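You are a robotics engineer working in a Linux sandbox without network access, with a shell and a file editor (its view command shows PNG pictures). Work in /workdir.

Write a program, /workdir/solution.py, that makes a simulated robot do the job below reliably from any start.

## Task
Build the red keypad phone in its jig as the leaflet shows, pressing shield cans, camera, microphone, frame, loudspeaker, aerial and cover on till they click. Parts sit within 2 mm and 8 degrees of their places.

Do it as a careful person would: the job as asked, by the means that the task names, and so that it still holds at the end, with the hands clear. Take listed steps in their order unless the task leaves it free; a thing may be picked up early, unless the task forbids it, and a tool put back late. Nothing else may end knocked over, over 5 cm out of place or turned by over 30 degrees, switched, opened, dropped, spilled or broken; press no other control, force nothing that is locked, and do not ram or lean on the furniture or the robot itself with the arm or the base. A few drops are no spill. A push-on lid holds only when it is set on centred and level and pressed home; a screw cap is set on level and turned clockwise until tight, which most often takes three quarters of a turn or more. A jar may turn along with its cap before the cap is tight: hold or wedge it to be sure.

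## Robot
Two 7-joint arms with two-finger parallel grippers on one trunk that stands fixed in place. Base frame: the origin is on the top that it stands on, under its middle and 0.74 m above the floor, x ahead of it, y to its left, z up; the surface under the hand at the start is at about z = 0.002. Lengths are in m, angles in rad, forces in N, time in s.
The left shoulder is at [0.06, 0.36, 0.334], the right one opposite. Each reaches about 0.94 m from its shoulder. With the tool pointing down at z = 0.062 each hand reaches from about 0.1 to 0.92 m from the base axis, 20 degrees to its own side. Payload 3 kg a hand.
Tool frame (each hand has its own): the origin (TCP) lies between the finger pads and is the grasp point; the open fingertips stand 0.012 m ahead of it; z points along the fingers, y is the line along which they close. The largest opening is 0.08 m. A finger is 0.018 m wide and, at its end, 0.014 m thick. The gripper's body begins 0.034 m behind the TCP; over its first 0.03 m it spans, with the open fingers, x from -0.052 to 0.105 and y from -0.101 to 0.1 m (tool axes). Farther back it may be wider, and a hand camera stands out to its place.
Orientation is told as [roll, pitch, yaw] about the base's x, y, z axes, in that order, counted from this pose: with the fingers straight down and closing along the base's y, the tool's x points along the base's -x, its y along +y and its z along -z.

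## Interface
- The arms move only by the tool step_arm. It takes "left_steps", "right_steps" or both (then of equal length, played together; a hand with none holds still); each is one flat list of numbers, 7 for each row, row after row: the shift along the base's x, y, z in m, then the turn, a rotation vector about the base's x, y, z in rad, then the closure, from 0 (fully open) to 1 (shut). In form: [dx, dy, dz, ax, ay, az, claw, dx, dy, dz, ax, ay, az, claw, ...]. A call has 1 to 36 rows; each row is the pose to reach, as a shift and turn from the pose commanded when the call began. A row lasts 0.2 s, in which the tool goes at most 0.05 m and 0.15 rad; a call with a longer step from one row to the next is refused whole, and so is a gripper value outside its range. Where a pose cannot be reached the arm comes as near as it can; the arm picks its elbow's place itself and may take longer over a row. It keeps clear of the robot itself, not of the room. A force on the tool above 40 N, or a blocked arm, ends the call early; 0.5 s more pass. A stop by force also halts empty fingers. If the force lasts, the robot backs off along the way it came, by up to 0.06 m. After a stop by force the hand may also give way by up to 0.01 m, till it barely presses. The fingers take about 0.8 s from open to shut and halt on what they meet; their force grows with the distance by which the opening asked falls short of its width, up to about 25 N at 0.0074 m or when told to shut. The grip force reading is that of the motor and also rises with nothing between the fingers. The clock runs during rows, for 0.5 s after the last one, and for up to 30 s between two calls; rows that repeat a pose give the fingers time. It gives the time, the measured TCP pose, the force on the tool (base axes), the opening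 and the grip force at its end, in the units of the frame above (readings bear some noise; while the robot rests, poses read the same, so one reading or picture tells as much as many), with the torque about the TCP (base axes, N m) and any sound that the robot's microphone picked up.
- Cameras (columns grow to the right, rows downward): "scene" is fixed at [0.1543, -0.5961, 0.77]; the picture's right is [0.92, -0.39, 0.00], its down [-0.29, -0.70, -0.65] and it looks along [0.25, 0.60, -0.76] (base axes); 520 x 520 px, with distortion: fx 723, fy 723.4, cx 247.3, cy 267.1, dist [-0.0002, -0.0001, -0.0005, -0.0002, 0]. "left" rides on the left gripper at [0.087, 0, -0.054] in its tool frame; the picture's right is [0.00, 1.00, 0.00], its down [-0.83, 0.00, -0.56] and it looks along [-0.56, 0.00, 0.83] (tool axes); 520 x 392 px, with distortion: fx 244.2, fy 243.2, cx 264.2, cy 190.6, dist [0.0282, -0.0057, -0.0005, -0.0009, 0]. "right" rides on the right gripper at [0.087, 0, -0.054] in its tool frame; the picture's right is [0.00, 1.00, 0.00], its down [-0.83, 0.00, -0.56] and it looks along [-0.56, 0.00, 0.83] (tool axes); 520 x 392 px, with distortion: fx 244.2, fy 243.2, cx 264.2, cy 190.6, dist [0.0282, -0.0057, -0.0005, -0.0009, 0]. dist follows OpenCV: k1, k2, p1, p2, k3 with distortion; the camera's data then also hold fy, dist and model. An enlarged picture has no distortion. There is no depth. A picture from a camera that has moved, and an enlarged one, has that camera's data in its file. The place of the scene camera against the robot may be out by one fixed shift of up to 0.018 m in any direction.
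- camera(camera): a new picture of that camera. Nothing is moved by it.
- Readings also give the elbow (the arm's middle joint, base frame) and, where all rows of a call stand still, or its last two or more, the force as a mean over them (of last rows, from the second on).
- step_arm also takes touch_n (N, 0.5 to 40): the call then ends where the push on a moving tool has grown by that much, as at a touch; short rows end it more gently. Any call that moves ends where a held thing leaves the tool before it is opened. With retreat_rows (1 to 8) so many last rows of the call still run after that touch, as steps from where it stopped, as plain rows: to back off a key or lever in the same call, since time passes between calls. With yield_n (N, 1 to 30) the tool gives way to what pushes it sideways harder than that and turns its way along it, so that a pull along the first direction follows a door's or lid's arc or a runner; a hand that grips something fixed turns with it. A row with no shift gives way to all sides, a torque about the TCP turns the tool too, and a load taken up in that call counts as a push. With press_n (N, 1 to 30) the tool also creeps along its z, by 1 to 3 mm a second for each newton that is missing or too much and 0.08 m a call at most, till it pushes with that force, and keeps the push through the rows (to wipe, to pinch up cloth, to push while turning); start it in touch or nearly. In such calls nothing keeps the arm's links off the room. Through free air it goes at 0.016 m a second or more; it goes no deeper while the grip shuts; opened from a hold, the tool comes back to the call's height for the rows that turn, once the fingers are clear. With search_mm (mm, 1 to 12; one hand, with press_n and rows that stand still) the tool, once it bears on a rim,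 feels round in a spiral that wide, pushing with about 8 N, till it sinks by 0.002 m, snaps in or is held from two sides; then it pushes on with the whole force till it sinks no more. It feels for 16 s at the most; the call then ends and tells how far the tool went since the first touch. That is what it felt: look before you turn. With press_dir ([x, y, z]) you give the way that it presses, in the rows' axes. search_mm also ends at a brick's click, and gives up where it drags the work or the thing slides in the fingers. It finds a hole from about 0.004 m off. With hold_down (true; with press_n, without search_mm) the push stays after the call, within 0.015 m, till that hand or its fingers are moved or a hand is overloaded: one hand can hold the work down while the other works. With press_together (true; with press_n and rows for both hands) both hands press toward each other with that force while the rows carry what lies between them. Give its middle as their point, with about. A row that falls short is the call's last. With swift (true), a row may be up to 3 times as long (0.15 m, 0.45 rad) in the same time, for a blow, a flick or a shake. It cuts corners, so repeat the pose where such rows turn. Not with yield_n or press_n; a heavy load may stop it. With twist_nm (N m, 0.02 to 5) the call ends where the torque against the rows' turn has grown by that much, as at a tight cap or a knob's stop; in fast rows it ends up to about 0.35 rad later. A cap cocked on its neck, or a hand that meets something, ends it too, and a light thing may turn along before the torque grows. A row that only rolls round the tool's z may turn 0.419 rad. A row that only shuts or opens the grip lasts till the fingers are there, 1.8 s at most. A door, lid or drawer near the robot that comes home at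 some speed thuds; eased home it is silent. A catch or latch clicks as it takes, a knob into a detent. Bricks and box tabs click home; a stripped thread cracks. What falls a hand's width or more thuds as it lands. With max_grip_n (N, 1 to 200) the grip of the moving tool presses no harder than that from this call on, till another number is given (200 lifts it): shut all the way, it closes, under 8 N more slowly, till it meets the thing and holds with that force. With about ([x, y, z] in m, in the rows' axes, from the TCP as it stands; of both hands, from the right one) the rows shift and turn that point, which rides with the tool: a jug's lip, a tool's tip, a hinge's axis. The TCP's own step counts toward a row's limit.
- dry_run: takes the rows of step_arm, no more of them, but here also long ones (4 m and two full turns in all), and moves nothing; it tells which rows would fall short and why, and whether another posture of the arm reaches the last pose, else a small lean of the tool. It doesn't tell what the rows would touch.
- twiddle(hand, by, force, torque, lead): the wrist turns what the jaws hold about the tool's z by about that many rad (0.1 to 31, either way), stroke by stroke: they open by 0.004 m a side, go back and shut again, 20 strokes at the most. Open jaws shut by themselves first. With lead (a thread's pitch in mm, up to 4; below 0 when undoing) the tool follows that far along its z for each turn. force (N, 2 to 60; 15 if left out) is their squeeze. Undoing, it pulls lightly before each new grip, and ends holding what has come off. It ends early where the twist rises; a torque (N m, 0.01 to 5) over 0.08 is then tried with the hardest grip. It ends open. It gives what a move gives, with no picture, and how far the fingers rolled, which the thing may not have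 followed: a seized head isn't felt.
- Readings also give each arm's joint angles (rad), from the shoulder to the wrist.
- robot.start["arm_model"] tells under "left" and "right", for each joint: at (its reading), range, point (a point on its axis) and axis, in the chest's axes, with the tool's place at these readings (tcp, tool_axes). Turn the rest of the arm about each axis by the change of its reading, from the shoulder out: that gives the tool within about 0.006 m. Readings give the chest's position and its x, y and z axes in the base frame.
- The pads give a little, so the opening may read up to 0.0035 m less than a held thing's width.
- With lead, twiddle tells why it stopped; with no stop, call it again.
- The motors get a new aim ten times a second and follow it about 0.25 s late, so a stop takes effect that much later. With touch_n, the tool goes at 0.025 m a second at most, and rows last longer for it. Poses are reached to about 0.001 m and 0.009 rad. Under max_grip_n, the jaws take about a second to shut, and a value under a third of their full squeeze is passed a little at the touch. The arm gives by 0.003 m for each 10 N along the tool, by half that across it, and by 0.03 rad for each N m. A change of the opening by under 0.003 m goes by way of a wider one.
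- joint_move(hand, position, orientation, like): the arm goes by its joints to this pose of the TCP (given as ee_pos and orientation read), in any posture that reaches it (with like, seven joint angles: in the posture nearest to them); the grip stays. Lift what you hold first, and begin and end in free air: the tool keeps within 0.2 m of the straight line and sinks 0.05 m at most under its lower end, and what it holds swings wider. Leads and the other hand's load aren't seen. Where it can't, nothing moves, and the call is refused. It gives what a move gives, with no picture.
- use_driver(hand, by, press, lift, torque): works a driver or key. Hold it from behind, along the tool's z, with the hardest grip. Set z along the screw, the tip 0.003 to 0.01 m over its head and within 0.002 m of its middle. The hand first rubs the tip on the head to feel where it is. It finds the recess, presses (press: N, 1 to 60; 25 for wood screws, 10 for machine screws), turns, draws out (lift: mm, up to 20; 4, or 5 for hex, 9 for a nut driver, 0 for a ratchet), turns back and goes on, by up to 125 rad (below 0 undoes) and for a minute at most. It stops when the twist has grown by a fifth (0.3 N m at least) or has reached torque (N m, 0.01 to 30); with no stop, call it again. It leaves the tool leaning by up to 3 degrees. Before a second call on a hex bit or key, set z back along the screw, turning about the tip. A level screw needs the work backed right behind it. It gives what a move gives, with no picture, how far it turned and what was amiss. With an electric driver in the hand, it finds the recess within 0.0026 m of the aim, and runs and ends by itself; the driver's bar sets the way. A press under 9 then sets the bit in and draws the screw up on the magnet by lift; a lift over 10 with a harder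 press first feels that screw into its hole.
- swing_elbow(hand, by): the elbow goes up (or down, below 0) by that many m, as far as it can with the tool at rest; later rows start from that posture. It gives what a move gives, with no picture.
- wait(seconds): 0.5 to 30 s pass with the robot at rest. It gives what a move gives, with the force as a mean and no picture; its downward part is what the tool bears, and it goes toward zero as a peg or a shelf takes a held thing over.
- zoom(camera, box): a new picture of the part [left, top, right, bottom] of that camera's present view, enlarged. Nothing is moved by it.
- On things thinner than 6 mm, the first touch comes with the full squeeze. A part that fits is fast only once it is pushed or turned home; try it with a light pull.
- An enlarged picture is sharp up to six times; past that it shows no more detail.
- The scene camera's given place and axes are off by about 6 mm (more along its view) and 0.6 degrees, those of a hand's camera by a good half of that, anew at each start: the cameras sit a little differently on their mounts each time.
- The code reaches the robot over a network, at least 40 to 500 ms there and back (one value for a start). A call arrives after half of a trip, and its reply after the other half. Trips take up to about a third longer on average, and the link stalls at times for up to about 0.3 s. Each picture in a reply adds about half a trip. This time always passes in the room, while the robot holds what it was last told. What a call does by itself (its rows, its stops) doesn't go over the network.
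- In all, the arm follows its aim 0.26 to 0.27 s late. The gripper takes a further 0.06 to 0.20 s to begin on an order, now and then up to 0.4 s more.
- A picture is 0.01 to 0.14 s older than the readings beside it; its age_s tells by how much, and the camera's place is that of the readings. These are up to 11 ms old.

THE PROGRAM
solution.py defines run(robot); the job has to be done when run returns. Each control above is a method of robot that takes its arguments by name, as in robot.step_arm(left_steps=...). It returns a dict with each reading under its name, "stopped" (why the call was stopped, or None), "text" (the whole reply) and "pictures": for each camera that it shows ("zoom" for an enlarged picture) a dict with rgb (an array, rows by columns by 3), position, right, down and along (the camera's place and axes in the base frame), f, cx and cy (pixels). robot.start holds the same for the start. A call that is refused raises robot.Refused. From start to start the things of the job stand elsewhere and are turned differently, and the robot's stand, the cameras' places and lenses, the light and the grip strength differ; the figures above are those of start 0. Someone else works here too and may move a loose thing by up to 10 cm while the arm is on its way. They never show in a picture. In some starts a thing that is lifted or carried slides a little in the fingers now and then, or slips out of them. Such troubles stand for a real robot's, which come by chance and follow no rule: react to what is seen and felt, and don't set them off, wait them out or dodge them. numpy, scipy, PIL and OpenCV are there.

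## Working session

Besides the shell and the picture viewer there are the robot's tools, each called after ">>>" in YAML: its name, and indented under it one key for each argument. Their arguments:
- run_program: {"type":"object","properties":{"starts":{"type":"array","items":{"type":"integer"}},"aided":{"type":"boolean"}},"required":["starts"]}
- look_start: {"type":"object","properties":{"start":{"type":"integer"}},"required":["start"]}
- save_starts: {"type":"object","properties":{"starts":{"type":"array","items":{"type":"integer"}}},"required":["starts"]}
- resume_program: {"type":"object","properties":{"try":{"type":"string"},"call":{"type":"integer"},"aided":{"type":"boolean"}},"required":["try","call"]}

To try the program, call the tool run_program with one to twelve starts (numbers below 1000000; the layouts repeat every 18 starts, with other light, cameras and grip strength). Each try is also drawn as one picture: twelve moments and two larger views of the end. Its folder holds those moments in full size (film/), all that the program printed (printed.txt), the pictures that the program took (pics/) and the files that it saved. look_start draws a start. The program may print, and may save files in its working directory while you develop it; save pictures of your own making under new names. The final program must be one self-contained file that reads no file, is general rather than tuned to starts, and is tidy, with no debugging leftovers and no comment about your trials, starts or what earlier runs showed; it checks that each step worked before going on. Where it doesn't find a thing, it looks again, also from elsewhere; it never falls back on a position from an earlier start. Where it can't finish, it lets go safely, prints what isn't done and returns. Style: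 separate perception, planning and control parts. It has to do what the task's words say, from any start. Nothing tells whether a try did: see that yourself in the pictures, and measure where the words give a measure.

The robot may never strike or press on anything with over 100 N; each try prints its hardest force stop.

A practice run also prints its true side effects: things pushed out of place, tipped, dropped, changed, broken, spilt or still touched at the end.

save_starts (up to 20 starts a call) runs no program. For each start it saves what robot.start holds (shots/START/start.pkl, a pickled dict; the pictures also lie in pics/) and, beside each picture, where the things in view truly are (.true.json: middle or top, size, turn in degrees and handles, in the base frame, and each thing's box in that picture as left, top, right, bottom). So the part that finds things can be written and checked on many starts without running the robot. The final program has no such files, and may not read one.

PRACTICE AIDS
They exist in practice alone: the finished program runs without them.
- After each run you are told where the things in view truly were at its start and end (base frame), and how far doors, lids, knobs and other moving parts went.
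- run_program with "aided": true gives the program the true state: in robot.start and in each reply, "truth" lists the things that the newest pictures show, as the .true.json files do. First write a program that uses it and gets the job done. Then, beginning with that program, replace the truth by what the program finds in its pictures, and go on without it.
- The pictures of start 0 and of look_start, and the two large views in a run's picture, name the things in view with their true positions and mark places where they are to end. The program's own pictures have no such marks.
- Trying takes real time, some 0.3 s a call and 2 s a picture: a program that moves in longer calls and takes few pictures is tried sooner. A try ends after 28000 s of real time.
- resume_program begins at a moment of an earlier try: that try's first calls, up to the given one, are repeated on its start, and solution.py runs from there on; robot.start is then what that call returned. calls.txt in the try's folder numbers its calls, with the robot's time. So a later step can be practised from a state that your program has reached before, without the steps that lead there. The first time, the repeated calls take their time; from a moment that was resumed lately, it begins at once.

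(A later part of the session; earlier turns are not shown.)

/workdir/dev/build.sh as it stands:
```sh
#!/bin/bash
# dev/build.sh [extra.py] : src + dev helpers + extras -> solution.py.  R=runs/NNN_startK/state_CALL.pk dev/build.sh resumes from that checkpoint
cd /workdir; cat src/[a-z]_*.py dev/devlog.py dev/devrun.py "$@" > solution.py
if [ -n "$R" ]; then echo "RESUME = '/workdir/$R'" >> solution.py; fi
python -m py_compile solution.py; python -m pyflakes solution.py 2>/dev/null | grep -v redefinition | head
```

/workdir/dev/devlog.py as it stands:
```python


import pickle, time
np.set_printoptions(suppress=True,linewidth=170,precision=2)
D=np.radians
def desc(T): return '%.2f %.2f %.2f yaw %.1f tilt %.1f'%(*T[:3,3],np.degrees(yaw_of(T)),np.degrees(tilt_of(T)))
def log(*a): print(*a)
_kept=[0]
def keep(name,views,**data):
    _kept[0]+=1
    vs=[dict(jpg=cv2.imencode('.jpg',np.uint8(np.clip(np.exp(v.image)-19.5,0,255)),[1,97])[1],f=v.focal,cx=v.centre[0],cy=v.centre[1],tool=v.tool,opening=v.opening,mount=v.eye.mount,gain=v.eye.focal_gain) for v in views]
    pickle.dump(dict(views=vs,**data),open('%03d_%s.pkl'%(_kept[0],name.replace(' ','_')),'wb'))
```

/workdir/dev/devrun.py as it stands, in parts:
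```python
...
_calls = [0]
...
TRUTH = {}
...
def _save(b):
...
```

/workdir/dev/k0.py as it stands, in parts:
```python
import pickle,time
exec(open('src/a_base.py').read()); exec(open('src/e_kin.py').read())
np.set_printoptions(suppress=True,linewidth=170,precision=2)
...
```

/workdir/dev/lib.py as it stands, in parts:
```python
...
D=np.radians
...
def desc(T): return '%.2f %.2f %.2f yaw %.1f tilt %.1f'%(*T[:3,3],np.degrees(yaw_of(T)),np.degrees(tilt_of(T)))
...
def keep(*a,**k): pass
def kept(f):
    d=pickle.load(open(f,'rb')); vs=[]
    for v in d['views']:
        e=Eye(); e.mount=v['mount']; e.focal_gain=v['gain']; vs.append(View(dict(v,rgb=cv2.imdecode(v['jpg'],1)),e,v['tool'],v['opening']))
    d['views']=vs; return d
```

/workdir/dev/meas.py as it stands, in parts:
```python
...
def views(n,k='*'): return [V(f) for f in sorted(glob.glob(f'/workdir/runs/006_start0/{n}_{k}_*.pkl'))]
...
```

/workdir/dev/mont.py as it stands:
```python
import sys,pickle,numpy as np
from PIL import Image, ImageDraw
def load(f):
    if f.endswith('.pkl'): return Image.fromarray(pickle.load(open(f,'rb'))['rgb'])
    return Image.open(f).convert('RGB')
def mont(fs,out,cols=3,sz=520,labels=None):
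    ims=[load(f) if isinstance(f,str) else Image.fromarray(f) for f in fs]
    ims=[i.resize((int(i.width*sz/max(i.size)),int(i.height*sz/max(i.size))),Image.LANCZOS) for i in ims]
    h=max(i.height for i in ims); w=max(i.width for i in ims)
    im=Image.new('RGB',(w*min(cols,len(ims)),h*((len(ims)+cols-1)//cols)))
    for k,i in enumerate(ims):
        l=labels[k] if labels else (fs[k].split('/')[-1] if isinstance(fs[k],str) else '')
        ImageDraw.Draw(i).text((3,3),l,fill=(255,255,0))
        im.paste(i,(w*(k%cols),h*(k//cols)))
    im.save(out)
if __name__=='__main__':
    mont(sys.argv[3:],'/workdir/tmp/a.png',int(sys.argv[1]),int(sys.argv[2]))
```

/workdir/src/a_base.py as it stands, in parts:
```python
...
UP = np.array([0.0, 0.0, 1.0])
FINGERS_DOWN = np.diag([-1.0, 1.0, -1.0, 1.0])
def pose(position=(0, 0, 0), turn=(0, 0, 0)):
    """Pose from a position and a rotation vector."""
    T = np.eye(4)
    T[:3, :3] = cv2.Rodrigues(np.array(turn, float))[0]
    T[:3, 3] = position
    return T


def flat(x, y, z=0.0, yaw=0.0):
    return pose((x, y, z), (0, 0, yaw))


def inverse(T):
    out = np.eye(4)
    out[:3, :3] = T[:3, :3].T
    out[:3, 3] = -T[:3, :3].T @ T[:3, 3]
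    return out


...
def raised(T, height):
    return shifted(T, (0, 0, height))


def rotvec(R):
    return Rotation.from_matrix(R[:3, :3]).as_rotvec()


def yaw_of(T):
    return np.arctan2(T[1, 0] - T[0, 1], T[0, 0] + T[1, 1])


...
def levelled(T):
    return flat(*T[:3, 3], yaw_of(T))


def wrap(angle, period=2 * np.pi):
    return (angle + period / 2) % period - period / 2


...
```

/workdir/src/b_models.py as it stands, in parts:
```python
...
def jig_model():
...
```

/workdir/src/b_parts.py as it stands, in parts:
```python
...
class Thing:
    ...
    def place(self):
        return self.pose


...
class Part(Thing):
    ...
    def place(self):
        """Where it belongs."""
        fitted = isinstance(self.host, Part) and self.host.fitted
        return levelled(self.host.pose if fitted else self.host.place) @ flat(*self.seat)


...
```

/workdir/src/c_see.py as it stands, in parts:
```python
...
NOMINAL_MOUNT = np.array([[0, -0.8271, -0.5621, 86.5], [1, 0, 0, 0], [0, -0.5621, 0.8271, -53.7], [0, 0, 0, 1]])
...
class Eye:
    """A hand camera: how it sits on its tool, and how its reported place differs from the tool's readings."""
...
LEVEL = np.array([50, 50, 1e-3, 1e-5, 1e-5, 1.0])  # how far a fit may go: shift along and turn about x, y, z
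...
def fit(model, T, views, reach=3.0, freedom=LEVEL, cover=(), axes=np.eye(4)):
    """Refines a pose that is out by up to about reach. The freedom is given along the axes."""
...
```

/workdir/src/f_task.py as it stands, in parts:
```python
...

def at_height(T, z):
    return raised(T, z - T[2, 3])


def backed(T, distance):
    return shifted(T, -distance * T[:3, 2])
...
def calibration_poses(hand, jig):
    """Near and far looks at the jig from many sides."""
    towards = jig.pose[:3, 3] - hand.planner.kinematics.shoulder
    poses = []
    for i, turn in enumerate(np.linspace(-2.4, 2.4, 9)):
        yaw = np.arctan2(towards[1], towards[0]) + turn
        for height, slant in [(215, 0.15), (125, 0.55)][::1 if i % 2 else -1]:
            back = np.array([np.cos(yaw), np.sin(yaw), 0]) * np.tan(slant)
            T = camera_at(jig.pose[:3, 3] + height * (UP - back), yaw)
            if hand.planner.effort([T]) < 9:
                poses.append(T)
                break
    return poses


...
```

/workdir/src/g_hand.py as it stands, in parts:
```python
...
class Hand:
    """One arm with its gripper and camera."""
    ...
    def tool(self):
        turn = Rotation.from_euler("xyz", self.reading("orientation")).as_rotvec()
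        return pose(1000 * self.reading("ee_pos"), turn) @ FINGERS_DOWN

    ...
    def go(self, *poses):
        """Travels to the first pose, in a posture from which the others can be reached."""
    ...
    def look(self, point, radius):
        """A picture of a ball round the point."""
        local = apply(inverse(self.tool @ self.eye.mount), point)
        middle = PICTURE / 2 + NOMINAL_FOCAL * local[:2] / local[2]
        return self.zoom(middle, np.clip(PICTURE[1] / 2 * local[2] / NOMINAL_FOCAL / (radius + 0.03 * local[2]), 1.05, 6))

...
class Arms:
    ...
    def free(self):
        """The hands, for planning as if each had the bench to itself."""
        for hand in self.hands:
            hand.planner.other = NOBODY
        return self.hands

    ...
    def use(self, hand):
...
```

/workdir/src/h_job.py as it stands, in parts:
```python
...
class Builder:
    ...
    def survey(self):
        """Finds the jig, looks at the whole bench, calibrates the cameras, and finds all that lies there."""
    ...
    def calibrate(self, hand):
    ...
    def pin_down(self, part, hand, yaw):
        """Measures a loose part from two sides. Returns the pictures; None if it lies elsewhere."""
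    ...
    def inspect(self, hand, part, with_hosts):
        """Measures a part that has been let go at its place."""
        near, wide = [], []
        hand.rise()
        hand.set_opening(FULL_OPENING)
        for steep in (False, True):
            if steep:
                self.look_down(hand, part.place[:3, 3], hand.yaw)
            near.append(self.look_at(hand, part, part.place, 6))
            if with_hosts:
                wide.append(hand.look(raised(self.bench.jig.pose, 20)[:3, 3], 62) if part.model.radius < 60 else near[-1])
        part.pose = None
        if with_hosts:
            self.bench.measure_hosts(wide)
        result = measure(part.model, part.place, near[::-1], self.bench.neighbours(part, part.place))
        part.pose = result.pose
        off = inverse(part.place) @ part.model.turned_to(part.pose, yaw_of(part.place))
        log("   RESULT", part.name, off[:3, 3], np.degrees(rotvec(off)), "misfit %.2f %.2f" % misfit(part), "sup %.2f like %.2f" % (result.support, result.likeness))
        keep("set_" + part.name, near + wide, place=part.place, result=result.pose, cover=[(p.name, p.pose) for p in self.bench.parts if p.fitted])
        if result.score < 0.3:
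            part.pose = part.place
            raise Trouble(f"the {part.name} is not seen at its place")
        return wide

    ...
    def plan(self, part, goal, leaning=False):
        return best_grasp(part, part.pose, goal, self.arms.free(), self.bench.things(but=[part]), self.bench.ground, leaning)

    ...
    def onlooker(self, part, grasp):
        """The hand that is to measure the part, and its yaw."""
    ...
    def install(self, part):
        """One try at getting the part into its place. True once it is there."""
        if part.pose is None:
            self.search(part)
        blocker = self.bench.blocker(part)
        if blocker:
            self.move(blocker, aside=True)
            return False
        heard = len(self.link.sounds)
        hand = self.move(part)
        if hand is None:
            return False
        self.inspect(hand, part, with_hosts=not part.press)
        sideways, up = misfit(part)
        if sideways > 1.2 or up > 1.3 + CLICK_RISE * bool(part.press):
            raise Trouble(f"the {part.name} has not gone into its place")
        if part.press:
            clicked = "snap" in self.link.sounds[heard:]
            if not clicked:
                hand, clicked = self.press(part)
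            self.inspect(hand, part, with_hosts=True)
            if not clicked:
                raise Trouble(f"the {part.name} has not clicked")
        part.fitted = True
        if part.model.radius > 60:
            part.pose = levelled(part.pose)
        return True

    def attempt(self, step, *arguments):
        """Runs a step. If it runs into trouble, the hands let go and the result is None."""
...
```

```bash
cd /workdir; head -85 runs/032_start0/printed.txt | cut -c1-200
```

```text
calibrated right 9 ('315.15 20.03 2.00 yaw -89.9 tilt 0.0', 'sup 0.80') [ 2.17 -1.23 -0.87] [ 4.46 -1.66 -1.27] 1.0064 [0.13 0.17 0.12]
calibrated left 9 ('315.29 19.85 2.00 yaw -89.8 tilt 0.0', 'sup 0.82') [-0.12  0.49 -4.3 ] [-1.46  2.8   2.07] 0.9990 [0.28 0.09 0.14]
== front shell clock 96.0
 -- try front shell call 107 real 86
  plan front shell 535.85 316.51 2.00 yaw -115.0 tilt 0.0 direct ('left', 0, 'cost 0.4 open 59 turn 0', '0.00 0.00 13.80 yaw 90.0 tilt 0.0')
   steep ['0.56', '0.15'] 0.28 0.90 -0.00 yaw 0.1 tilt 0.0
   found 536.53 315.86 1.65 yaw -115.0 tilt 0.3 sup 0.79 like 0.98
  plan front shell 536.20 315.95 2.00 yaw -115.0 tilt 0.0 direct ('left', 0, 'cost 0.4 open 59 turn 0', '0.00 0.00 13.80 yaw 90.0 tilt 0.0')
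   before grip [-0.06 -0.17 -0.  ] sup 0.85 F 0.1
   held [ 0.15  0.31 -0.39] [ 0.16 -0.05  0.02] sup 0.83 w 53.30
   held [0.01 0.   0.07] [0.09 0.14 0.11] sup 0.79 w 53.30
   release at [ 0. -0.  0.] F -0.1
   RESULT front shell [ 0.04  0.31 -0.52] [ 0.18 -0.09  0.11] misfit 0.37 -0.29 sup 0.81 like 0.98
== earpiece clock 147.4
 -- try earpiece call 138 real 109
  plan earpiece 329.96 -61.15 13.10 yaw -91.3 tilt 0.0 direct ('left', 0, 'cost 4.0 open 20 turn 0', '0.00 -4.80 12.90 yaw 90.0 tilt 0.0')
   steep ['0.83', '0.10', '0.07'] 0.72 0.33 0.00 yaw -179.6 tilt 0.0
   found 330.20 -61.87 13.38 yaw -90.9 tilt 0.6 sup 0.90 like 0.95
  plan earpiece 330.47 -61.85 13.10 yaw -90.9 tilt 0.0 direct ('left', 0, 'cost 4.0 open 20 turn 0', '0.00 -4.80 12.90 yaw 90.0 tilt 0.0')
   before grip [ 0.05  0.19 -0.  ] sup 0.94 F -0.3
   held [0.02 0.   0.05] [ 0.32 -0.37  0.08] sup 0.91 w 14.50
   held [-0.   -0.01 -0.04] [ 1.06  0.08 -0.16] sup 0.93 w 14.50
   release at [0.  0.  3.3] F 0.4
   host front shell 0.17 -0.12 0.12 yaw -0.1 tilt 0.0 sup 0.78 vis 0.53 z 11.60
   RESULT earpiece [-0.14  0.14  0.39] [ 0.12 -0.2  -0.35] misfit 0.22 0.42 sup 0.87 like 0.97
== display clock 172.2
 -- try display call 172 real 129
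  plan display 266.58 240.78 13.10 yaw -118.2 tilt 0.0 direct ('left', 1, 'cost 7.3 open 64 turn 0', '0.00 0.00 13.00 yaw 0.0 tilt 0.0')
   steep ['0.79', '0.12', '0.06'] 0.56 0.46 -0.00 yaw 0.1 tilt 0.0
   found 266.84 240.01 13.34 yaw -118.0 tilt 0.4 sup 0.89 like 0.97
  plan display 266.84 239.70 13.10 yaw -118.1 tilt 0.0 direct ('left', 1, 'cost 7.3 open 64 turn 0', '0.00 0.00 13.00 yaw 0.0 tilt 0.0')
   before grip [ 0.33 -0.28  0.  ] sup 0.83 F 0.1
   held [-0.44  0.27  0.23] [0.41 0.64 0.28] sup 0.77 w 58.30
refused it found no way there; nothing moved
   held [ 0.06 -0.   -0.07] [-0.2  -0.01 -0.04] sup 0.80 w 58.30
   release at [-0.    0.    5.49] F -0.6
   host front shell 0.18 -0.29 -0.12 yaw -0.0 tilt 0.0 sup 0.68 vis 0.75 z 11.47
   RESULT display [0.11 0.35 0.28] [ 0.53 -0.15  0.44] misfit 0.50 0.61 sup 0.93 like 0.98
== keypad clock 211.4
 -- try keypad call 210 real 158
  plan keypad 233.85 167.55 13.10 yaw -111.2 tilt 0.0 direct ('left', 0, 'cost 6.9 open 55 turn 0', '0.00 0.00 15.00 yaw -90.0 tilt 0.0')
   steep ['0.86', '0.16', '0.03'] 0.25 0.29 -0.00 yaw 0.1 tilt 0.0
   found 233.91 167.16 12.64 yaw -111.1 tilt 0.3 sup 0.93 like 1.00
  plan keypad 234.29 166.91 13.10 yaw -111.1 tilt 0.0 direct ('left', 0, 'cost 6.9 open 55 turn 0', '0.00 0.00 15.00 yaw -90.0 tilt 0.0')
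   before grip [-0.15 -0.4  -0.  ] sup 0.86 F 0.2
   held [-0.19 -0.2  -0.05] [-0.24  0.82  0.26] sup 0.88 w 49.30
refused it found no way there; nothing moved
refused it found no way there; nothing moved
   held [-0.03  0.18  0.07] [-0.   -0.07  0.1 ] sup 0.90 w 49.30
   release at [-0.   -0.    5.62] F -0.2
   host front shell -0.51 -0.26 -0.01 yaw 0.0 tilt 0.0 sup 0.63 vis 0.48 z 11.46
   RESULT keypad [-0.26 -0.6  -0.12] [-0.28 -0.08 -0.67] misfit 0.83 0.03 sup 0.96 like 1.00
== circuit board clock 250.6
 -- try circuit board call 246 real 189
  plan circuit board 300.15 315.47 13.10 yaw -112.3 tilt 0.0 direct ('left', 0, 'cost 4.0 open 55 turn 0', '0.00 0.00 11.80 yaw -90.0 tilt 0.0')
   steep ['0.44', '0.12', '0.04'] 0.27 0.31 0.00 yaw 0.2 tilt 0.0
   found 300.33 315.07 12.90 yaw -112.1 tilt 0.2 sup 0.89 like 0.93
  plan circuit board 300.51 314.97 13.10 yaw -112.1 tilt 0.0 direct ('left', 0, 'cost 4.0 open 55 turn 0', '0.00 0.00 11.80 yaw -90.0 tilt 0.0')
   before grip [-0.16  0.01 -0.  ] sup 0.85 F -0.6
   held [-0.42 -0.18 -0.16] [-0.15  0.41  0.13] sup 0.86 w 49.50
refused it found no way there; nothing moved
   held [0.01 0.13 0.1 ] [-0.04 -0.03  0.01] sup 0.86 w 49.50
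   release at [-0.   -0.    3.43] F 0.7
   host front shell 0.04 0.01 -0.46 yaw 0.0 tilt 0.0 sup 0.62 vis 0.53 z 11.00
   RESULT circuit board [0.2  0.15 0.88] [-0.2  -0.29 -0.14] misfit 0.33 1.21 sup 0.84 like 0.94
== small shield can clock 291.8
 -- try small shield can call 278 real 224
  plan small shield can 328.45 -155.22 11.30 yaw -91.0 tilt 0.0 direct ('left', 1, 'cost 1.8 open 18 turn 0', '0.00 0.00 12.70 yaw 0.0 tilt 0.0')
   steep ['0.84', '0.13', '0.12'] 0.84 -0.14 -0.00 yaw 179.9 tilt 0.0
   found 328.34 -156.21 10.52 yaw -91.2 tilt 0.4 sup 0.91 like 1.00
  plan small shield can 328.46 -155.58 11.30 yaw -91.2 tilt 0.0 direct ('left', 1, 'cost 1.8 open 18 turn 0', '0.00 0.00 12.70 yaw 0.0 tilt 0.0')
   before grip [-0.05 -0.31 -0.  ] sup 0.92 F 0.1
   held [0.01 0.72 0.89] [ 7.32  0.39 -2.52] sup 0.81 w 12.70
   held [-0.    0.07 -0.02] [ 2.58 -0.04  2.53] sup 0.89 w 12.70
   release at [-0.  -0.   2.1] F 2.9
   RESULT small shield can [0.56 0.7  1.49] [-0.3  -0.47 -0.09] misfit 0.91 1.58 sup 0.93 like 1.00
    press z 22.10 F 1.6 []
      heard snap at call 324 step_arm
    press z 21.50 F 0.8 ['snap']
   host front shell 0.60 0.49 0.18 yaw -0.1 tilt 0.0 sup 0.82 vis 0.36 z 11.18
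   host circuit board 0.45 0.49 0.07 yaw -0.0 tilt 0.0 sup 0.82 vis 0.80 z 16.94
   RESULT small shield can [0.01 0.14 0.02] [ 0.2  -0.38 -0.08] misfit 0.15 0.09 sup 0.91 like 1.00
== large shield can clock 341.5
 -- try large shield can call 333 real 273
  plan large shield can 352.18 -277.01 2.00 yaw -135.0 tilt 0.0 direct ('left', 1, 'cost 4.2 open 25 turn 0', '-5.00 0.00 12.80 yaw 0.0 tilt 0.0')
```

```bash
cd /workdir
cat > tmp/r.py <<'EOF'
RAW=[]
_zoom=Hand.zoom
_tp=Eye.tool_pose
def _tp2(self,picture,reading):
    RAW.append(dict(id=id(self),pic={k:v for k,v in picture.items() if k!='rgb'},reading=reading)); return _tp(self,picture,reading)
Eye.tool_pose=_tp2
def _z2(self,*a):
    v=_zoom(self,*a); RAW[-1].update(side=self.side,q=self.joints,tool=v.tool); return v
Hand.zoom=_z2
def run(robot):
    b=Builder(robot); b.survey()
    # the same poses again, in the opposite order
    for h in b.arms.hands[::-1]:
        b.arms.free(); views=[]
        for T in calibration_poses(h,b.bench.jig)[::-1]:
            b.arms.use(h).go(T); views.append(h.look(b.bench.jig.pose[:3,3]+10*UP,75))
        keep('again_'+h.side,views[::-1],jig=b.bench.jig.pose)
    pickle.dump(RAW,open('raw.pk','wb'))
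EOF
dev/build.sh tmp/r.py
```

```text
(no output)
```

>>> run_program:
  starts: [0,1]
  aided: true

```text
start 0: the program ran to its end; ended at 194 s after 173 calls; force stops 0; side effects: none; picture: runs/033_start0/film.png
truly, at the start (base frame, m): front shell middle [0.536, 0.316, 0.006], turned -115.0 degrees; keypad middle [0.234, 0.167, 0.015], turned -111.0 degrees; display middle [0.267, 0.24, 0.015], turned -118.0 degrees; earpiece middle [0.33, -0.062, 0.015], turned -91.0 degrees; circuit board middle [0.3, 0.315, 0.015], turned -112.0 degrees; vibration motor middle [0.282, -0.153, 0.015], turned -91.0 degrees; earphone jack middle [0.281, -0.197, 0.016], turned -91.0 degrees; torch module middle [0.236, -0.058, 0.016], turned -91.0 degrees; sim card middle [0.233, -0.184, 0.013], turned -91.0 degrees; phone battery middle [0.421, -0.309, 0.006], turned 176.0 degrees; large shield can middle [0.353, -0.278, 0.003], turned -134.0 degrees; small shield can middle [0.328, -0.156, 0.012], turned -91.0 degrees; phone camera middle [0.327, -0.198, 0.016], turned -91.0 degrees; microphone middle [0.284, -0.057, 0.014], turned -91.0 degrees; inner frame middle [0.44, 0.156, 0.005], turned -2.0 degrees; round loudspeaker middle [0.283, -0.103, 0.016], turned -91.0 degrees
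truly, at the end (base frame, m): front shell middle [0.536, 0.316, 0.006], turned -115.0 degrees; keypad middle [0.234, 0.167, 0.015], turned -111.0 degrees; display middle [0.267, 0.24, 0.015], turned -118.0 degrees; earpiece middle [0.33, -0.062, 0.015], turned -91.0 degrees; circuit board middle [0.3, 0.315, 0.015], turned -112.0 degrees; torch module middle [0.236, -0.058, 0.016], turned -91.0 degrees; microphone middle [0.284, -0.057, 0.014], turned -91.0 degrees; inner frame middle [0.44, 0.156, 0.005], turned -2.0 degrees; small parts mat middle [0.283, -0.127, 0.008], turned -91.0 degrees; ribbed parts mat middle [0.267, 0.24, 0.008], turned -114.0 degrees; leaflet middle [0.63, -0.014, 0.135], turned -87.0 degrees; microscope head middle [0.315, -0.735, 0.054], turned -6.0 degrees; gooseneck light middle [0.275, -0.454, 0.048], turned -90.0 degrees; microscope base middle [0.345, -0.595, 0.019], turned -90.0 degrees; pillar middle [0.395, -0.445, 0.086], turned -90.0 degrees; gooseneck light middle [0.335, -0.454, 0.048], turned -90.0 degrees
calibrated right 9 ('315.10 19.85 2.00 yaw -90.0 tilt 0.0', 'sup 0.79') [ 2.45 -1.55 -0.8 ] [ 3.2  -3.66  0.75] 1.0060 [0.13 0.18 0.17]
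calibrated left 9 ('315.09 20.06 2.00 yaw -90.0 tilt 0.0', 'sup 0.82') [ 0.37  0.69 -4.79] [-1.02  0.21  3.96] 1.0008 [0.2  0.12 0.17]

start 1: the program ran to its end; ended at 200 s after 170 calls; force stops 0; side effects: none; picture: runs/033_start1/film.png
truly, at the start (base frame, m): front shell middle [0.519, 0.313, 0.006], turned 101.0 degrees; keypad middle [0.148, 0.08, 0.015], turned -116.0 degrees; display middle [0.188, 0.15, 0.014], turned -123.0 degrees; earpiece middle [0.356, -0.1, 0.015], turned -89.0 degrees; circuit board middle [0.228, 0.222, 0.015], turned -117.0 degrees; vibration motor middle [0.311, -0.193, 0.015], turned -89.0 degrees; earphone jack middle [0.311, -0.237, 0.016], turned -89.0 degrees; torch module middle [0.262, -0.099, 0.016], turned -89.0 degrees; sim card middle [0.261, -0.226, 0.016], turned -87.0 degrees; phone battery middle [0.144, -0.097, 0.004], turned 80.0 degrees; large shield can middle [0.246, -0.237, 0.01], turned 130.0 degrees; small shield can middle [0.357, -0.194, 0.012], turned -89.0 degrees; phone camera middle [0.357, -0.236, 0.016], turned -89.0 degrees; inner frame middle [0.453, 0.111, 0.005], turned 149.0 degrees; round loudspeaker middle [0.31, -0.143, 0.016], turned -89.0 degrees; aerial middle [0.262, -0.161, 0.015], turned -89.0 degrees
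truly, at the end (base frame, m): front shell middle [0.519, 0.313, 0.006], turned 101.0 degrees; keypad middle [0.148, 0.08, 0.015], turned -116.0 degrees; display middle [0.188, 0.15, 0.014], turned -123.0 degrees; earpiece middle [0.356, -0.1, 0.015], turned -89.0 degrees; circuit board middle [0.228, 0.222, 0.015], turned -117.0 degrees; vibration motor middle [0.311, -0.193, 0.015], turned -89.0 degrees; earphone jack middle [0.311, -0.237, 0.016], turned -89.0 degrees; torch module middle [0.262, -0.099, 0.016], turned -89.0 degrees; sim card middle [0.261, -0.226, 0.016], turned -87.0 degrees; phone battery middle [0.144, -0.097, 0.004], turned 80.0 degrees; large shield can middle [0.246, -0.237, 0.01], turned 130.0 degrees; small shield can middle [0.357, -0.194, 0.012], turned -89.0 degrees; phone camera middle [0.357, -0.236, 0.016], turned -89.0 degrees; inner frame middle [0.453, 0.111, 0.005], turned 149.0 degrees; round loudspeaker middle [0.31, -0.143, 0.016], turned -89.0 degrees; aerial middle [0.262, -0.161, 0.015], turned -89.0 degrees
calibrated right 9 ('315.27 20.06 2.00 yaw -89.9 tilt 0.0', 'sup 0.81') [-0.43 -1.43 -2.56] [-1.03  2.36  1.13] 1.0018 [0.2  0.13 0.17]
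calibrated left 9 ('315.17 19.92 2.00 yaw -89.7 tilt 0.0', 'sup 0.80') [ 3.02 -0.55  1.14] [-5.38  4.58  0.14] 1.0002 [0.21 0.12 0.13]
```

```bash
cd /workdir; ls -la --time-style=full-iso runs/033_start0 runs/033_start1 | grep -E 'solution|raw|printed'; cat > tmp/t.py <<'EOF'
exec(open('/workdir/dev/lib.py').read())
for R in ('runs/033_start0/','runs/033_start1/'):
    raw=pickle.load(open(R+'raw.pk','rb'))
    for side in ('left','right'):
        rr=[r for r in raw if r['side']==side]
        C=[];E=[]
        for r in rr:
            p=r['pic']; c=np.eye(4); c[:3,:3]=Rotation.from_matrix(np.array([p['right'],p['down'],p['along']]).T).as_matrix(); c[:3,3]=1000*np.array(p['position'])
            C.append(c); E.append(r['reading']@NOMINAL_MOUNT)
        C=np.array(C);E=np.array(E)
        def res(u,mask):
            u=u*mask; B=pose(u[:3],u[3:6]/1000); Mt=pose(u[6:9],u[9:12]/1000); R2=pose(turn=u[12:15]/1000)[:3,:3]
            out=[]
            for c,e in zip(C,E):
                m=B@e@Mt; m[:3,:3]=R2@m[:3,:3]
                out.append(np.r_[(c[:3,3]-m[:3,3])/.17,rotvec(c@inverse(m))/.001])
            return np.array(out)
        for name,on in (('shift+rot',[0,1,2,12,13,14]),('rigid',range(6)),('shift+rot+mount',[0,1,2,*range(6,15)]),('all',range(15))):
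            mask=np.zeros(15); mask[list(on)]=1
            s=least_squares(lambda u:res(u,mask).ravel(),np.zeros(15)); r=res(s.x,mask)
            print(R[-7:],side,len(rr),'%-16s'%name,'%.1f'%s.cost,s.x*mask,r.std(0)*[.17,.17,.17,1,1,1])
EOF
python tmp/t.py
```

```text
-rw-r--r--  1 agent agent     271 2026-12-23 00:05:03.163140446 +0000 printed.txt
-rw-r--r--  1 agent agent   49215 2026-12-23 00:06:09.303758461 +0000 raw.pk
-rw-r--r--  1 agent agent  106324 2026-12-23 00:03:41.517577533 +0000 solution.py
-rw-r--r--  1 agent agent     271 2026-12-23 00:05:03.223140449 +0000 printed.txt
-rw-r--r--  1 agent agent   49215 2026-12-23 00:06:15.457215021 +0000 raw.pk
-rw-r--r--  1 agent agent  106324 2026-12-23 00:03:42.316958214 +0000 solution.py
start0/ left 38 shift+rot        84.9 [-1.16 -0.71 -0.01  0.   -0.    0.   -0.    0.    0.    0.   -0.   -0.    1.27  0.34 -0.34] [0.22 0.13 0.18 0.58 0.68 0.63]
start0/ left 38 rigid            94.9 [-1.1  -0.48 -0.17  0.85 -0.23 -0.03  0.    0.    0.    0.    0.    0.    0.    0.    0.  ] [0.2  0.14 0.18 0.58 0.68 0.63]
start0/ left 38 shift+rot+mount  62.3 [-1.   -0.71  0.38  0.   -0.    0.   -0.01 -0.35  0.29 -0.45 -0.39  0.39  1.47  0.59  0.15] [0.15 0.13 0.16 0.57 0.58 0.61]
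start0/ left 38 all              58.7 [-0.86 -0.65 -0.26  0.17 -0.89 -0.08 -0.   -0.15  0.01 -0.45 -0.39  0.39  1.29  1.48  0.23] [0.15 0.13 0.15 0.57 0.58 0.61]
start0/ right 28 shift+rot        50.1 [ 0.92  0.1   0.27  0.    0.    0.    0.    0.   -0.    0.    0.   -0.    1.39  0.57 -0.51] [0.13 0.19 0.16 0.52 0.6  0.42]
start0/ right 28 rigid            68.6 [ 0.91  0.38  0.41  0.62  0.24 -0.44  0.    0.    0.    0.    0.    0.    0.    0.    0.  ] [0.12 0.22 0.18 0.52 0.6  0.42]
start0/ right 28 shift+rot+mount  44.2 [ 0.96  0.12  0.34  0.   -0.    0.   -0.04 -0.12  0.02 -0.33  0.15 -0.34  1.34  0.71 -0.87] [0.1  0.18 0.17 0.56 0.47 0.42]
start0/ right 28 all              42.0 [ 1.1   0.2  -0.48 -0.11 -0.83 -0.29 -0.06  0.2  -0.45 -0.33  0.15 -0.35  1.45  1.54 -0.58] [0.11 0.18 0.14 0.56 0.47 0.42]
start1/ left 38 shift+rot        80.9 [-0.23  1.02 -0.1   0.    0.   -0.    0.    0.   -0.   -0.    0.    0.   -0.98  1.63  0.35] [0.21 0.14 0.15 0.58 0.72 0.59]
start1/ left 38 rigid            112.0 [-0.42  0.73  0.24 -0.28  0.96  0.66  0.    0.    0.    0.    0.    0.    0.    0.    0.  ] [0.22 0.16 0.18 0.58 0.72 0.59]
start1/ left 38 shift+rot+mount  61.6 [-0.1   1.01  0.09  0.    0.    0.    0.   -0.25  0.11 -0.46  0.75 -1.4  -1.2   1.88 -1.2 ] [0.18 0.13 0.14 0.47 0.64 0.58]
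start1/ left 38 all              49.3 [-0.13  0.84 -0.04  0.67  0.25  0.9   0.07 -0.16 -0.02 -0.46  0.75 -1.4  -1.88  1.63 -2.1 ] [0.11 0.14 0.11 0.47 0.64 0.58]
start1/ right 28 shift+rot        64.1 [-0.48 -0.63  0.27  0.    0.    0.    0.    0.    0.   -0.   -0.   -0.   -1.37  1.78  0.39] [0.2  0.13 0.2  0.44 0.84 0.63]
start1/ right 28 rigid            76.9 [-0.73 -0.74  0.58 -1.04  1.28 -0.42  0.    0.    0.    0.    0.    0.    0.    0.    0.  ] [0.24 0.15 0.11 0.44 0.84 0.63]
start1/ right 28 shift+rot+mount  48.6 [-0.37 -0.65  0.77  0.   -0.    0.    0.05 -0.37  0.39 -0.39 -0.47  0.8  -1.29  1.93  1.3 ] [0.15 0.11 0.18 0.39 0.77 0.62]
start1/ right 28 all              42.4 [-0.57 -0.75  1.59 -0.37  1.15  0.07  0.04 -0.65  0.8  -0.39 -0.47  0.8  -0.92  0.78  1.23] [0.16 0.12 0.12 0.39 0.77 0.62]
```

```bash
cd /workdir && cat > tmp/t.py <<'EOF'
exec(open('/workdir/dev/lib.py').read())
jig=jig_model()
for R in ('runs/033_start0/','runs/033_start1/'):
  for side in ('left','right'):
    a=kept(glob.glob(R+'*calibration_'+side+'.pkl')[0]); b=kept(glob.glob(R+'*again_'+side+'.pkl')[0])
    T=flat(315.1,20,2,D(-90))
    for vs in (a['views'],b['views'],a['views']+b['views']):
        e=Eye()
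        for v in vs: v.eye=e
        r=calibrate(jig,T,vs); d=inverse(NOMINAL_MOUNT)@e.mount
        print(R[-7:],side,desc(r.pose),'%.2f'%r.support,d[:3,3],1000*rotvec(d),'%.4f'%e.focal_gain)
    for v,w in zip(a['views'],b['views']):
        o=[fit(jig,r.pose,[x],1,LEVEL).pose for x in (v,w)]
        print('    yaw %5.0f z %3.0f'%(np.degrees(yaw_of(v.tool@FINGERS_DOWN)),v.tool[2,3]),*[np.r_[(x-r.pose)[:2,3],1000*wrap(yaw_of(x)-yaw_of(r.pose))] for x in o])
EOF
python tmp/t.py
```

```text
start0/ left 315.10 20.06 2.00 yaw -90.0 tilt 0.0 0.81 [ 0.34  0.68 -4.8 ] [-1.12  0.37  3.85] 1.0007
start0/ left 315.14 19.97 2.00 yaw -90.0 tilt 0.0 0.83 [ 0.19  0.74 -4.47] [-0.97  0.28  4.64] 0.9986
start0/ left 315.12 20.01 2.00 yaw -90.0 tilt 0.0 0.82 [ 0.28  0.72 -4.66] [-1.02  0.22  4.31] 0.9998
    yaw   170 z  74 [-0.16 -0.04 -0.89] [-0.17 -0.13  0.26]
    yaw  -157 z 163 [-0.29  0.    0.49] [-0.02 -0.09  0.81]
    yaw  -122 z  73 [-0.1   0.24 -0.55] [ 0.1  -0.11 -0.06]
    yaw   -88 z 163 [-0.18  0.13 -0.24] [ 0.07 -0.02  0.36]
    yaw   -53 z  73 [ 0.07 -0.09  0.18] [-0.02  0.03  0.04]
    yaw   -19 z 163 [-0.04  0.07 -0.27] [0.23 0.07 0.18]
    yaw    16 z  74 [ 0.04 -0.09 -0.19] [-0.1   0.07  0.26]
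    yaw    50 z 163 [ 0.03 -0.11  1.66] [-0.01 -0.16  2.03]
    yaw    84 z  73 [ 0.15  0.31 -1.24] [ 0.01 -0.04 -1.59]
start0/ right 315.11 19.85 2.00 yaw -90.0 tilt 0.0 0.79 [ 2.44 -1.56 -0.82] [ 3.09 -3.61  0.7 ] 1.0059
start0/ right 315.07 19.85 2.00 yaw -89.9 tilt 0.0 0.79 [ 2.22 -1.38 -0.35] [ 3.8  -1.62 -0.8 ] 1.0035
start0/ right 315.08 19.84 2.00 yaw -89.9 tilt 0.0 0.79 [ 2.33 -1.49 -0.59] [ 3.36 -2.62 -0.04] 1.0047
    yaw   -81 z  73 [0.19 0.06 0.91] [-0.1   0.36  0.45]
    yaw   -46 z 163 [-0.01 -0.09 -0.27] [-0.12 -0.01  0.09]
    yaw   -12 z  73 [ 0.1   0.13 -0.73] [ 0.02 -0.07 -0.71]
    yaw    22 z 163 [-0.03 -0.04  1.37] [-0.04 -0.02  1.12]
    yaw    56 z  73 [ 0.18 -0.   -1.55] [-0.02 -0.11 -1.91]
    yaw    91 z 163 [-0.16 -0.07  0.14] [0.04 0.01 0.81]
    yaw   125 z  73 [-0.1   0.28  0.65] [0.1  0.18 0.46]
    yaw   160 z 163 [ 0.2  -0.08  0.22] [-0.05 -0.04  0.26]
    yaw  -166 z  73 [-0.13 -0.07  0.81] [-0.64 -0.14  0.54]
start1/ left 315.18 19.92 2.00 yaw -89.7 tilt 0.0 0.80 [ 3.02 -0.57  1.12] [-5.49  4.63  0.14] 1.0001
start1/ left 315.20 19.98 2.00 yaw -89.9 tilt 0.0 0.81 [ 3.31 -0.36  0.82] [-4.92  2.36  2.05] 1.0021
start1/ left 315.19 19.95 2.00 yaw -89.8 tilt 0.0 0.80 [ 3.19 -0.46  0.95] [-5.2   3.31  1.24] 1.0012
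    yaw   170 z  73 [-0.33 -0.01  0.09] [-0.26 -0.06 -0.48]
    yaw  -156 z 163 [-0.17 -0.31  1.04] [-0.18  0.04  1.11]
    yaw  -122 z  73 [ 0.01 -0.09 -0.77] [ 0.07 -0.01 -0.62]
    yaw   -88 z 164 [-0.01  0.2  -0.12] [-0.04  0.39 -0.5 ]
    yaw   -53 z  73 [-0.14 -0.01  0.16] [0.08 0.13 0.07]
    yaw   -19 z 163 [-0.08 -0.19 -0.06] [-0.05 -0.03  0.23]
    yaw    16 z  73 [0.09 0.04 1.07] [-0.07 -0.07  0.64]
    yaw    50 z 163 [ 0.   -0.04  1.46] [-0.09  0.03  1.74]
    yaw    85 z  73 [ 0.17  0.1  -1.52] [ 0.13  0.02 -1.45]
start1/ right 315.28 20.06 2.00 yaw -89.9 tilt 0.0 0.81 [-0.42 -1.44 -2.59] [-1.11  2.3   1.15] 1.0019
start1/ right 315.24 20.03 2.00 yaw -90.2 tilt 0.0 0.81 [ 0.14 -1.28 -2.62] [ 0.   -2.02  5.22] 1.0026
start1/ right 315.27 20.04 2.00 yaw -90.0 tilt 0.0 0.81 [-0.17 -1.37 -2.61] [-0.6   0.35  3.07] 1.0023
    yaw   -81 z  73 [-0.04  0.02 -0.41] [ 0.07  0.1  -0.44]
    yaw   -47 z 163 [-0.13  0.13 -0.94] [ 0.06 -0.1  -0.61]
    yaw   -13 z  73 [ 0.14 -0.   -0.21] [ 0.15  0.03 -0.55]
    yaw    22 z 163 [-0.08 -0.1   2.02] [-0.09 -0.04  1.92]
    yaw    56 z  73 [ 0.06 -0.05 -1.08] [ 0.34  0.   -1.06]
    yaw    90 z 163 [0.04 0.01 0.27] [-0.04 -0.06  1.06]
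    yaw   125 z  73 [0.08 0.2  0.94] [-0.2  -0.01  1.36]
    yaw   159 z 163 [-0.09 -0.17  0.04] [ 0.04  0.09 -0.34]
    yaw  -166 z  73 [ 0.01 -0.01  0.74] [-0.36 -0.    0.08]
```

```bash
cd /workdir
cat > dev/ed.py <<'EOF'
def sub(f,a,b,n=1):
    f='/workdir/src/'+f if '/' not in f else f
    s=open(f).read(); assert a in s,(f,a); open(f,'w').write(s.replace(a,b) if n==0 else s.replace(a,b,n))
def cut(f,a,b,new):
    f='/workdir/src/'+f if '/' not in f else f
    s=open(f).read(); i=s.index(a); j=len(s) if b is None else s.index(b,i); open(f,'w').write(s[:i]+new+s[j:])
EOF
python - <<'EOF'
import sys; sys.path.insert(0,'dev')
from ed import *
sub('f_task.py','np.linspace(-2.4, 2.4, 9)','np.linspace(-2.5, 2.5, 11)')
sub('f_task.py','[(215, 0.15), (125, 0.55)][::1 if i % 2 else -1]','[(205, 0.17), (115, 0.65)][::1 if i % 2 else -1]')
sub('d_survey.py','''                    part.pose = result.pose
            elif''','''                    part.pose = at_height(result.pose, part.place[2, 3])
            elif''')
sub('h_job.py','''            part.pose = levelled(part.pose)
        return True''','''            part.pose = at_height(levelled(part.pose), part.place[2, 3])
        return True''')
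sub('f_task.py','''def at_height(T, z):
    return raised(T, z - T[2, 3])


''','')
sub('a_base.py','''def rotvec(R):''','''def at_height(T, z):
    return raised(T, z - T[2, 3])


def rotvec(R):''')
EOF
cat > tmp/r.py <<'EOF'
def run(robot):
    b=Builder(robot); b.survey()
    for t in [b.bench.jig,*b.bench.trays,*b.bench.parts]:
        if t.pose is None: log('UNSEEN',t.name)
    can=b.bench.parts[6]; _save(b); log('state',_calls[0], desc(can.pose))
    for _ in range(4):
        views=b.attempt(lambda: b.pin_down(can,*b.onlooker(can,b.plan(can,None))))
        if views: break
    log('CAN',desc(can.pose),can.pose[:3,2],TRUTH.get('large shield can'))
    _save(b); log('state',_calls[0])
    h=[h for h in b.arms.hands if h.eye is views[0].eye][0]
    keep('can_wide',[h.look(can.pose[:3,3],45)],T=can.pose)
EOF
dev/build.sh tmp/r.py; cp tmp/r.py dev/r_can.py
```

```text
(no output)
```

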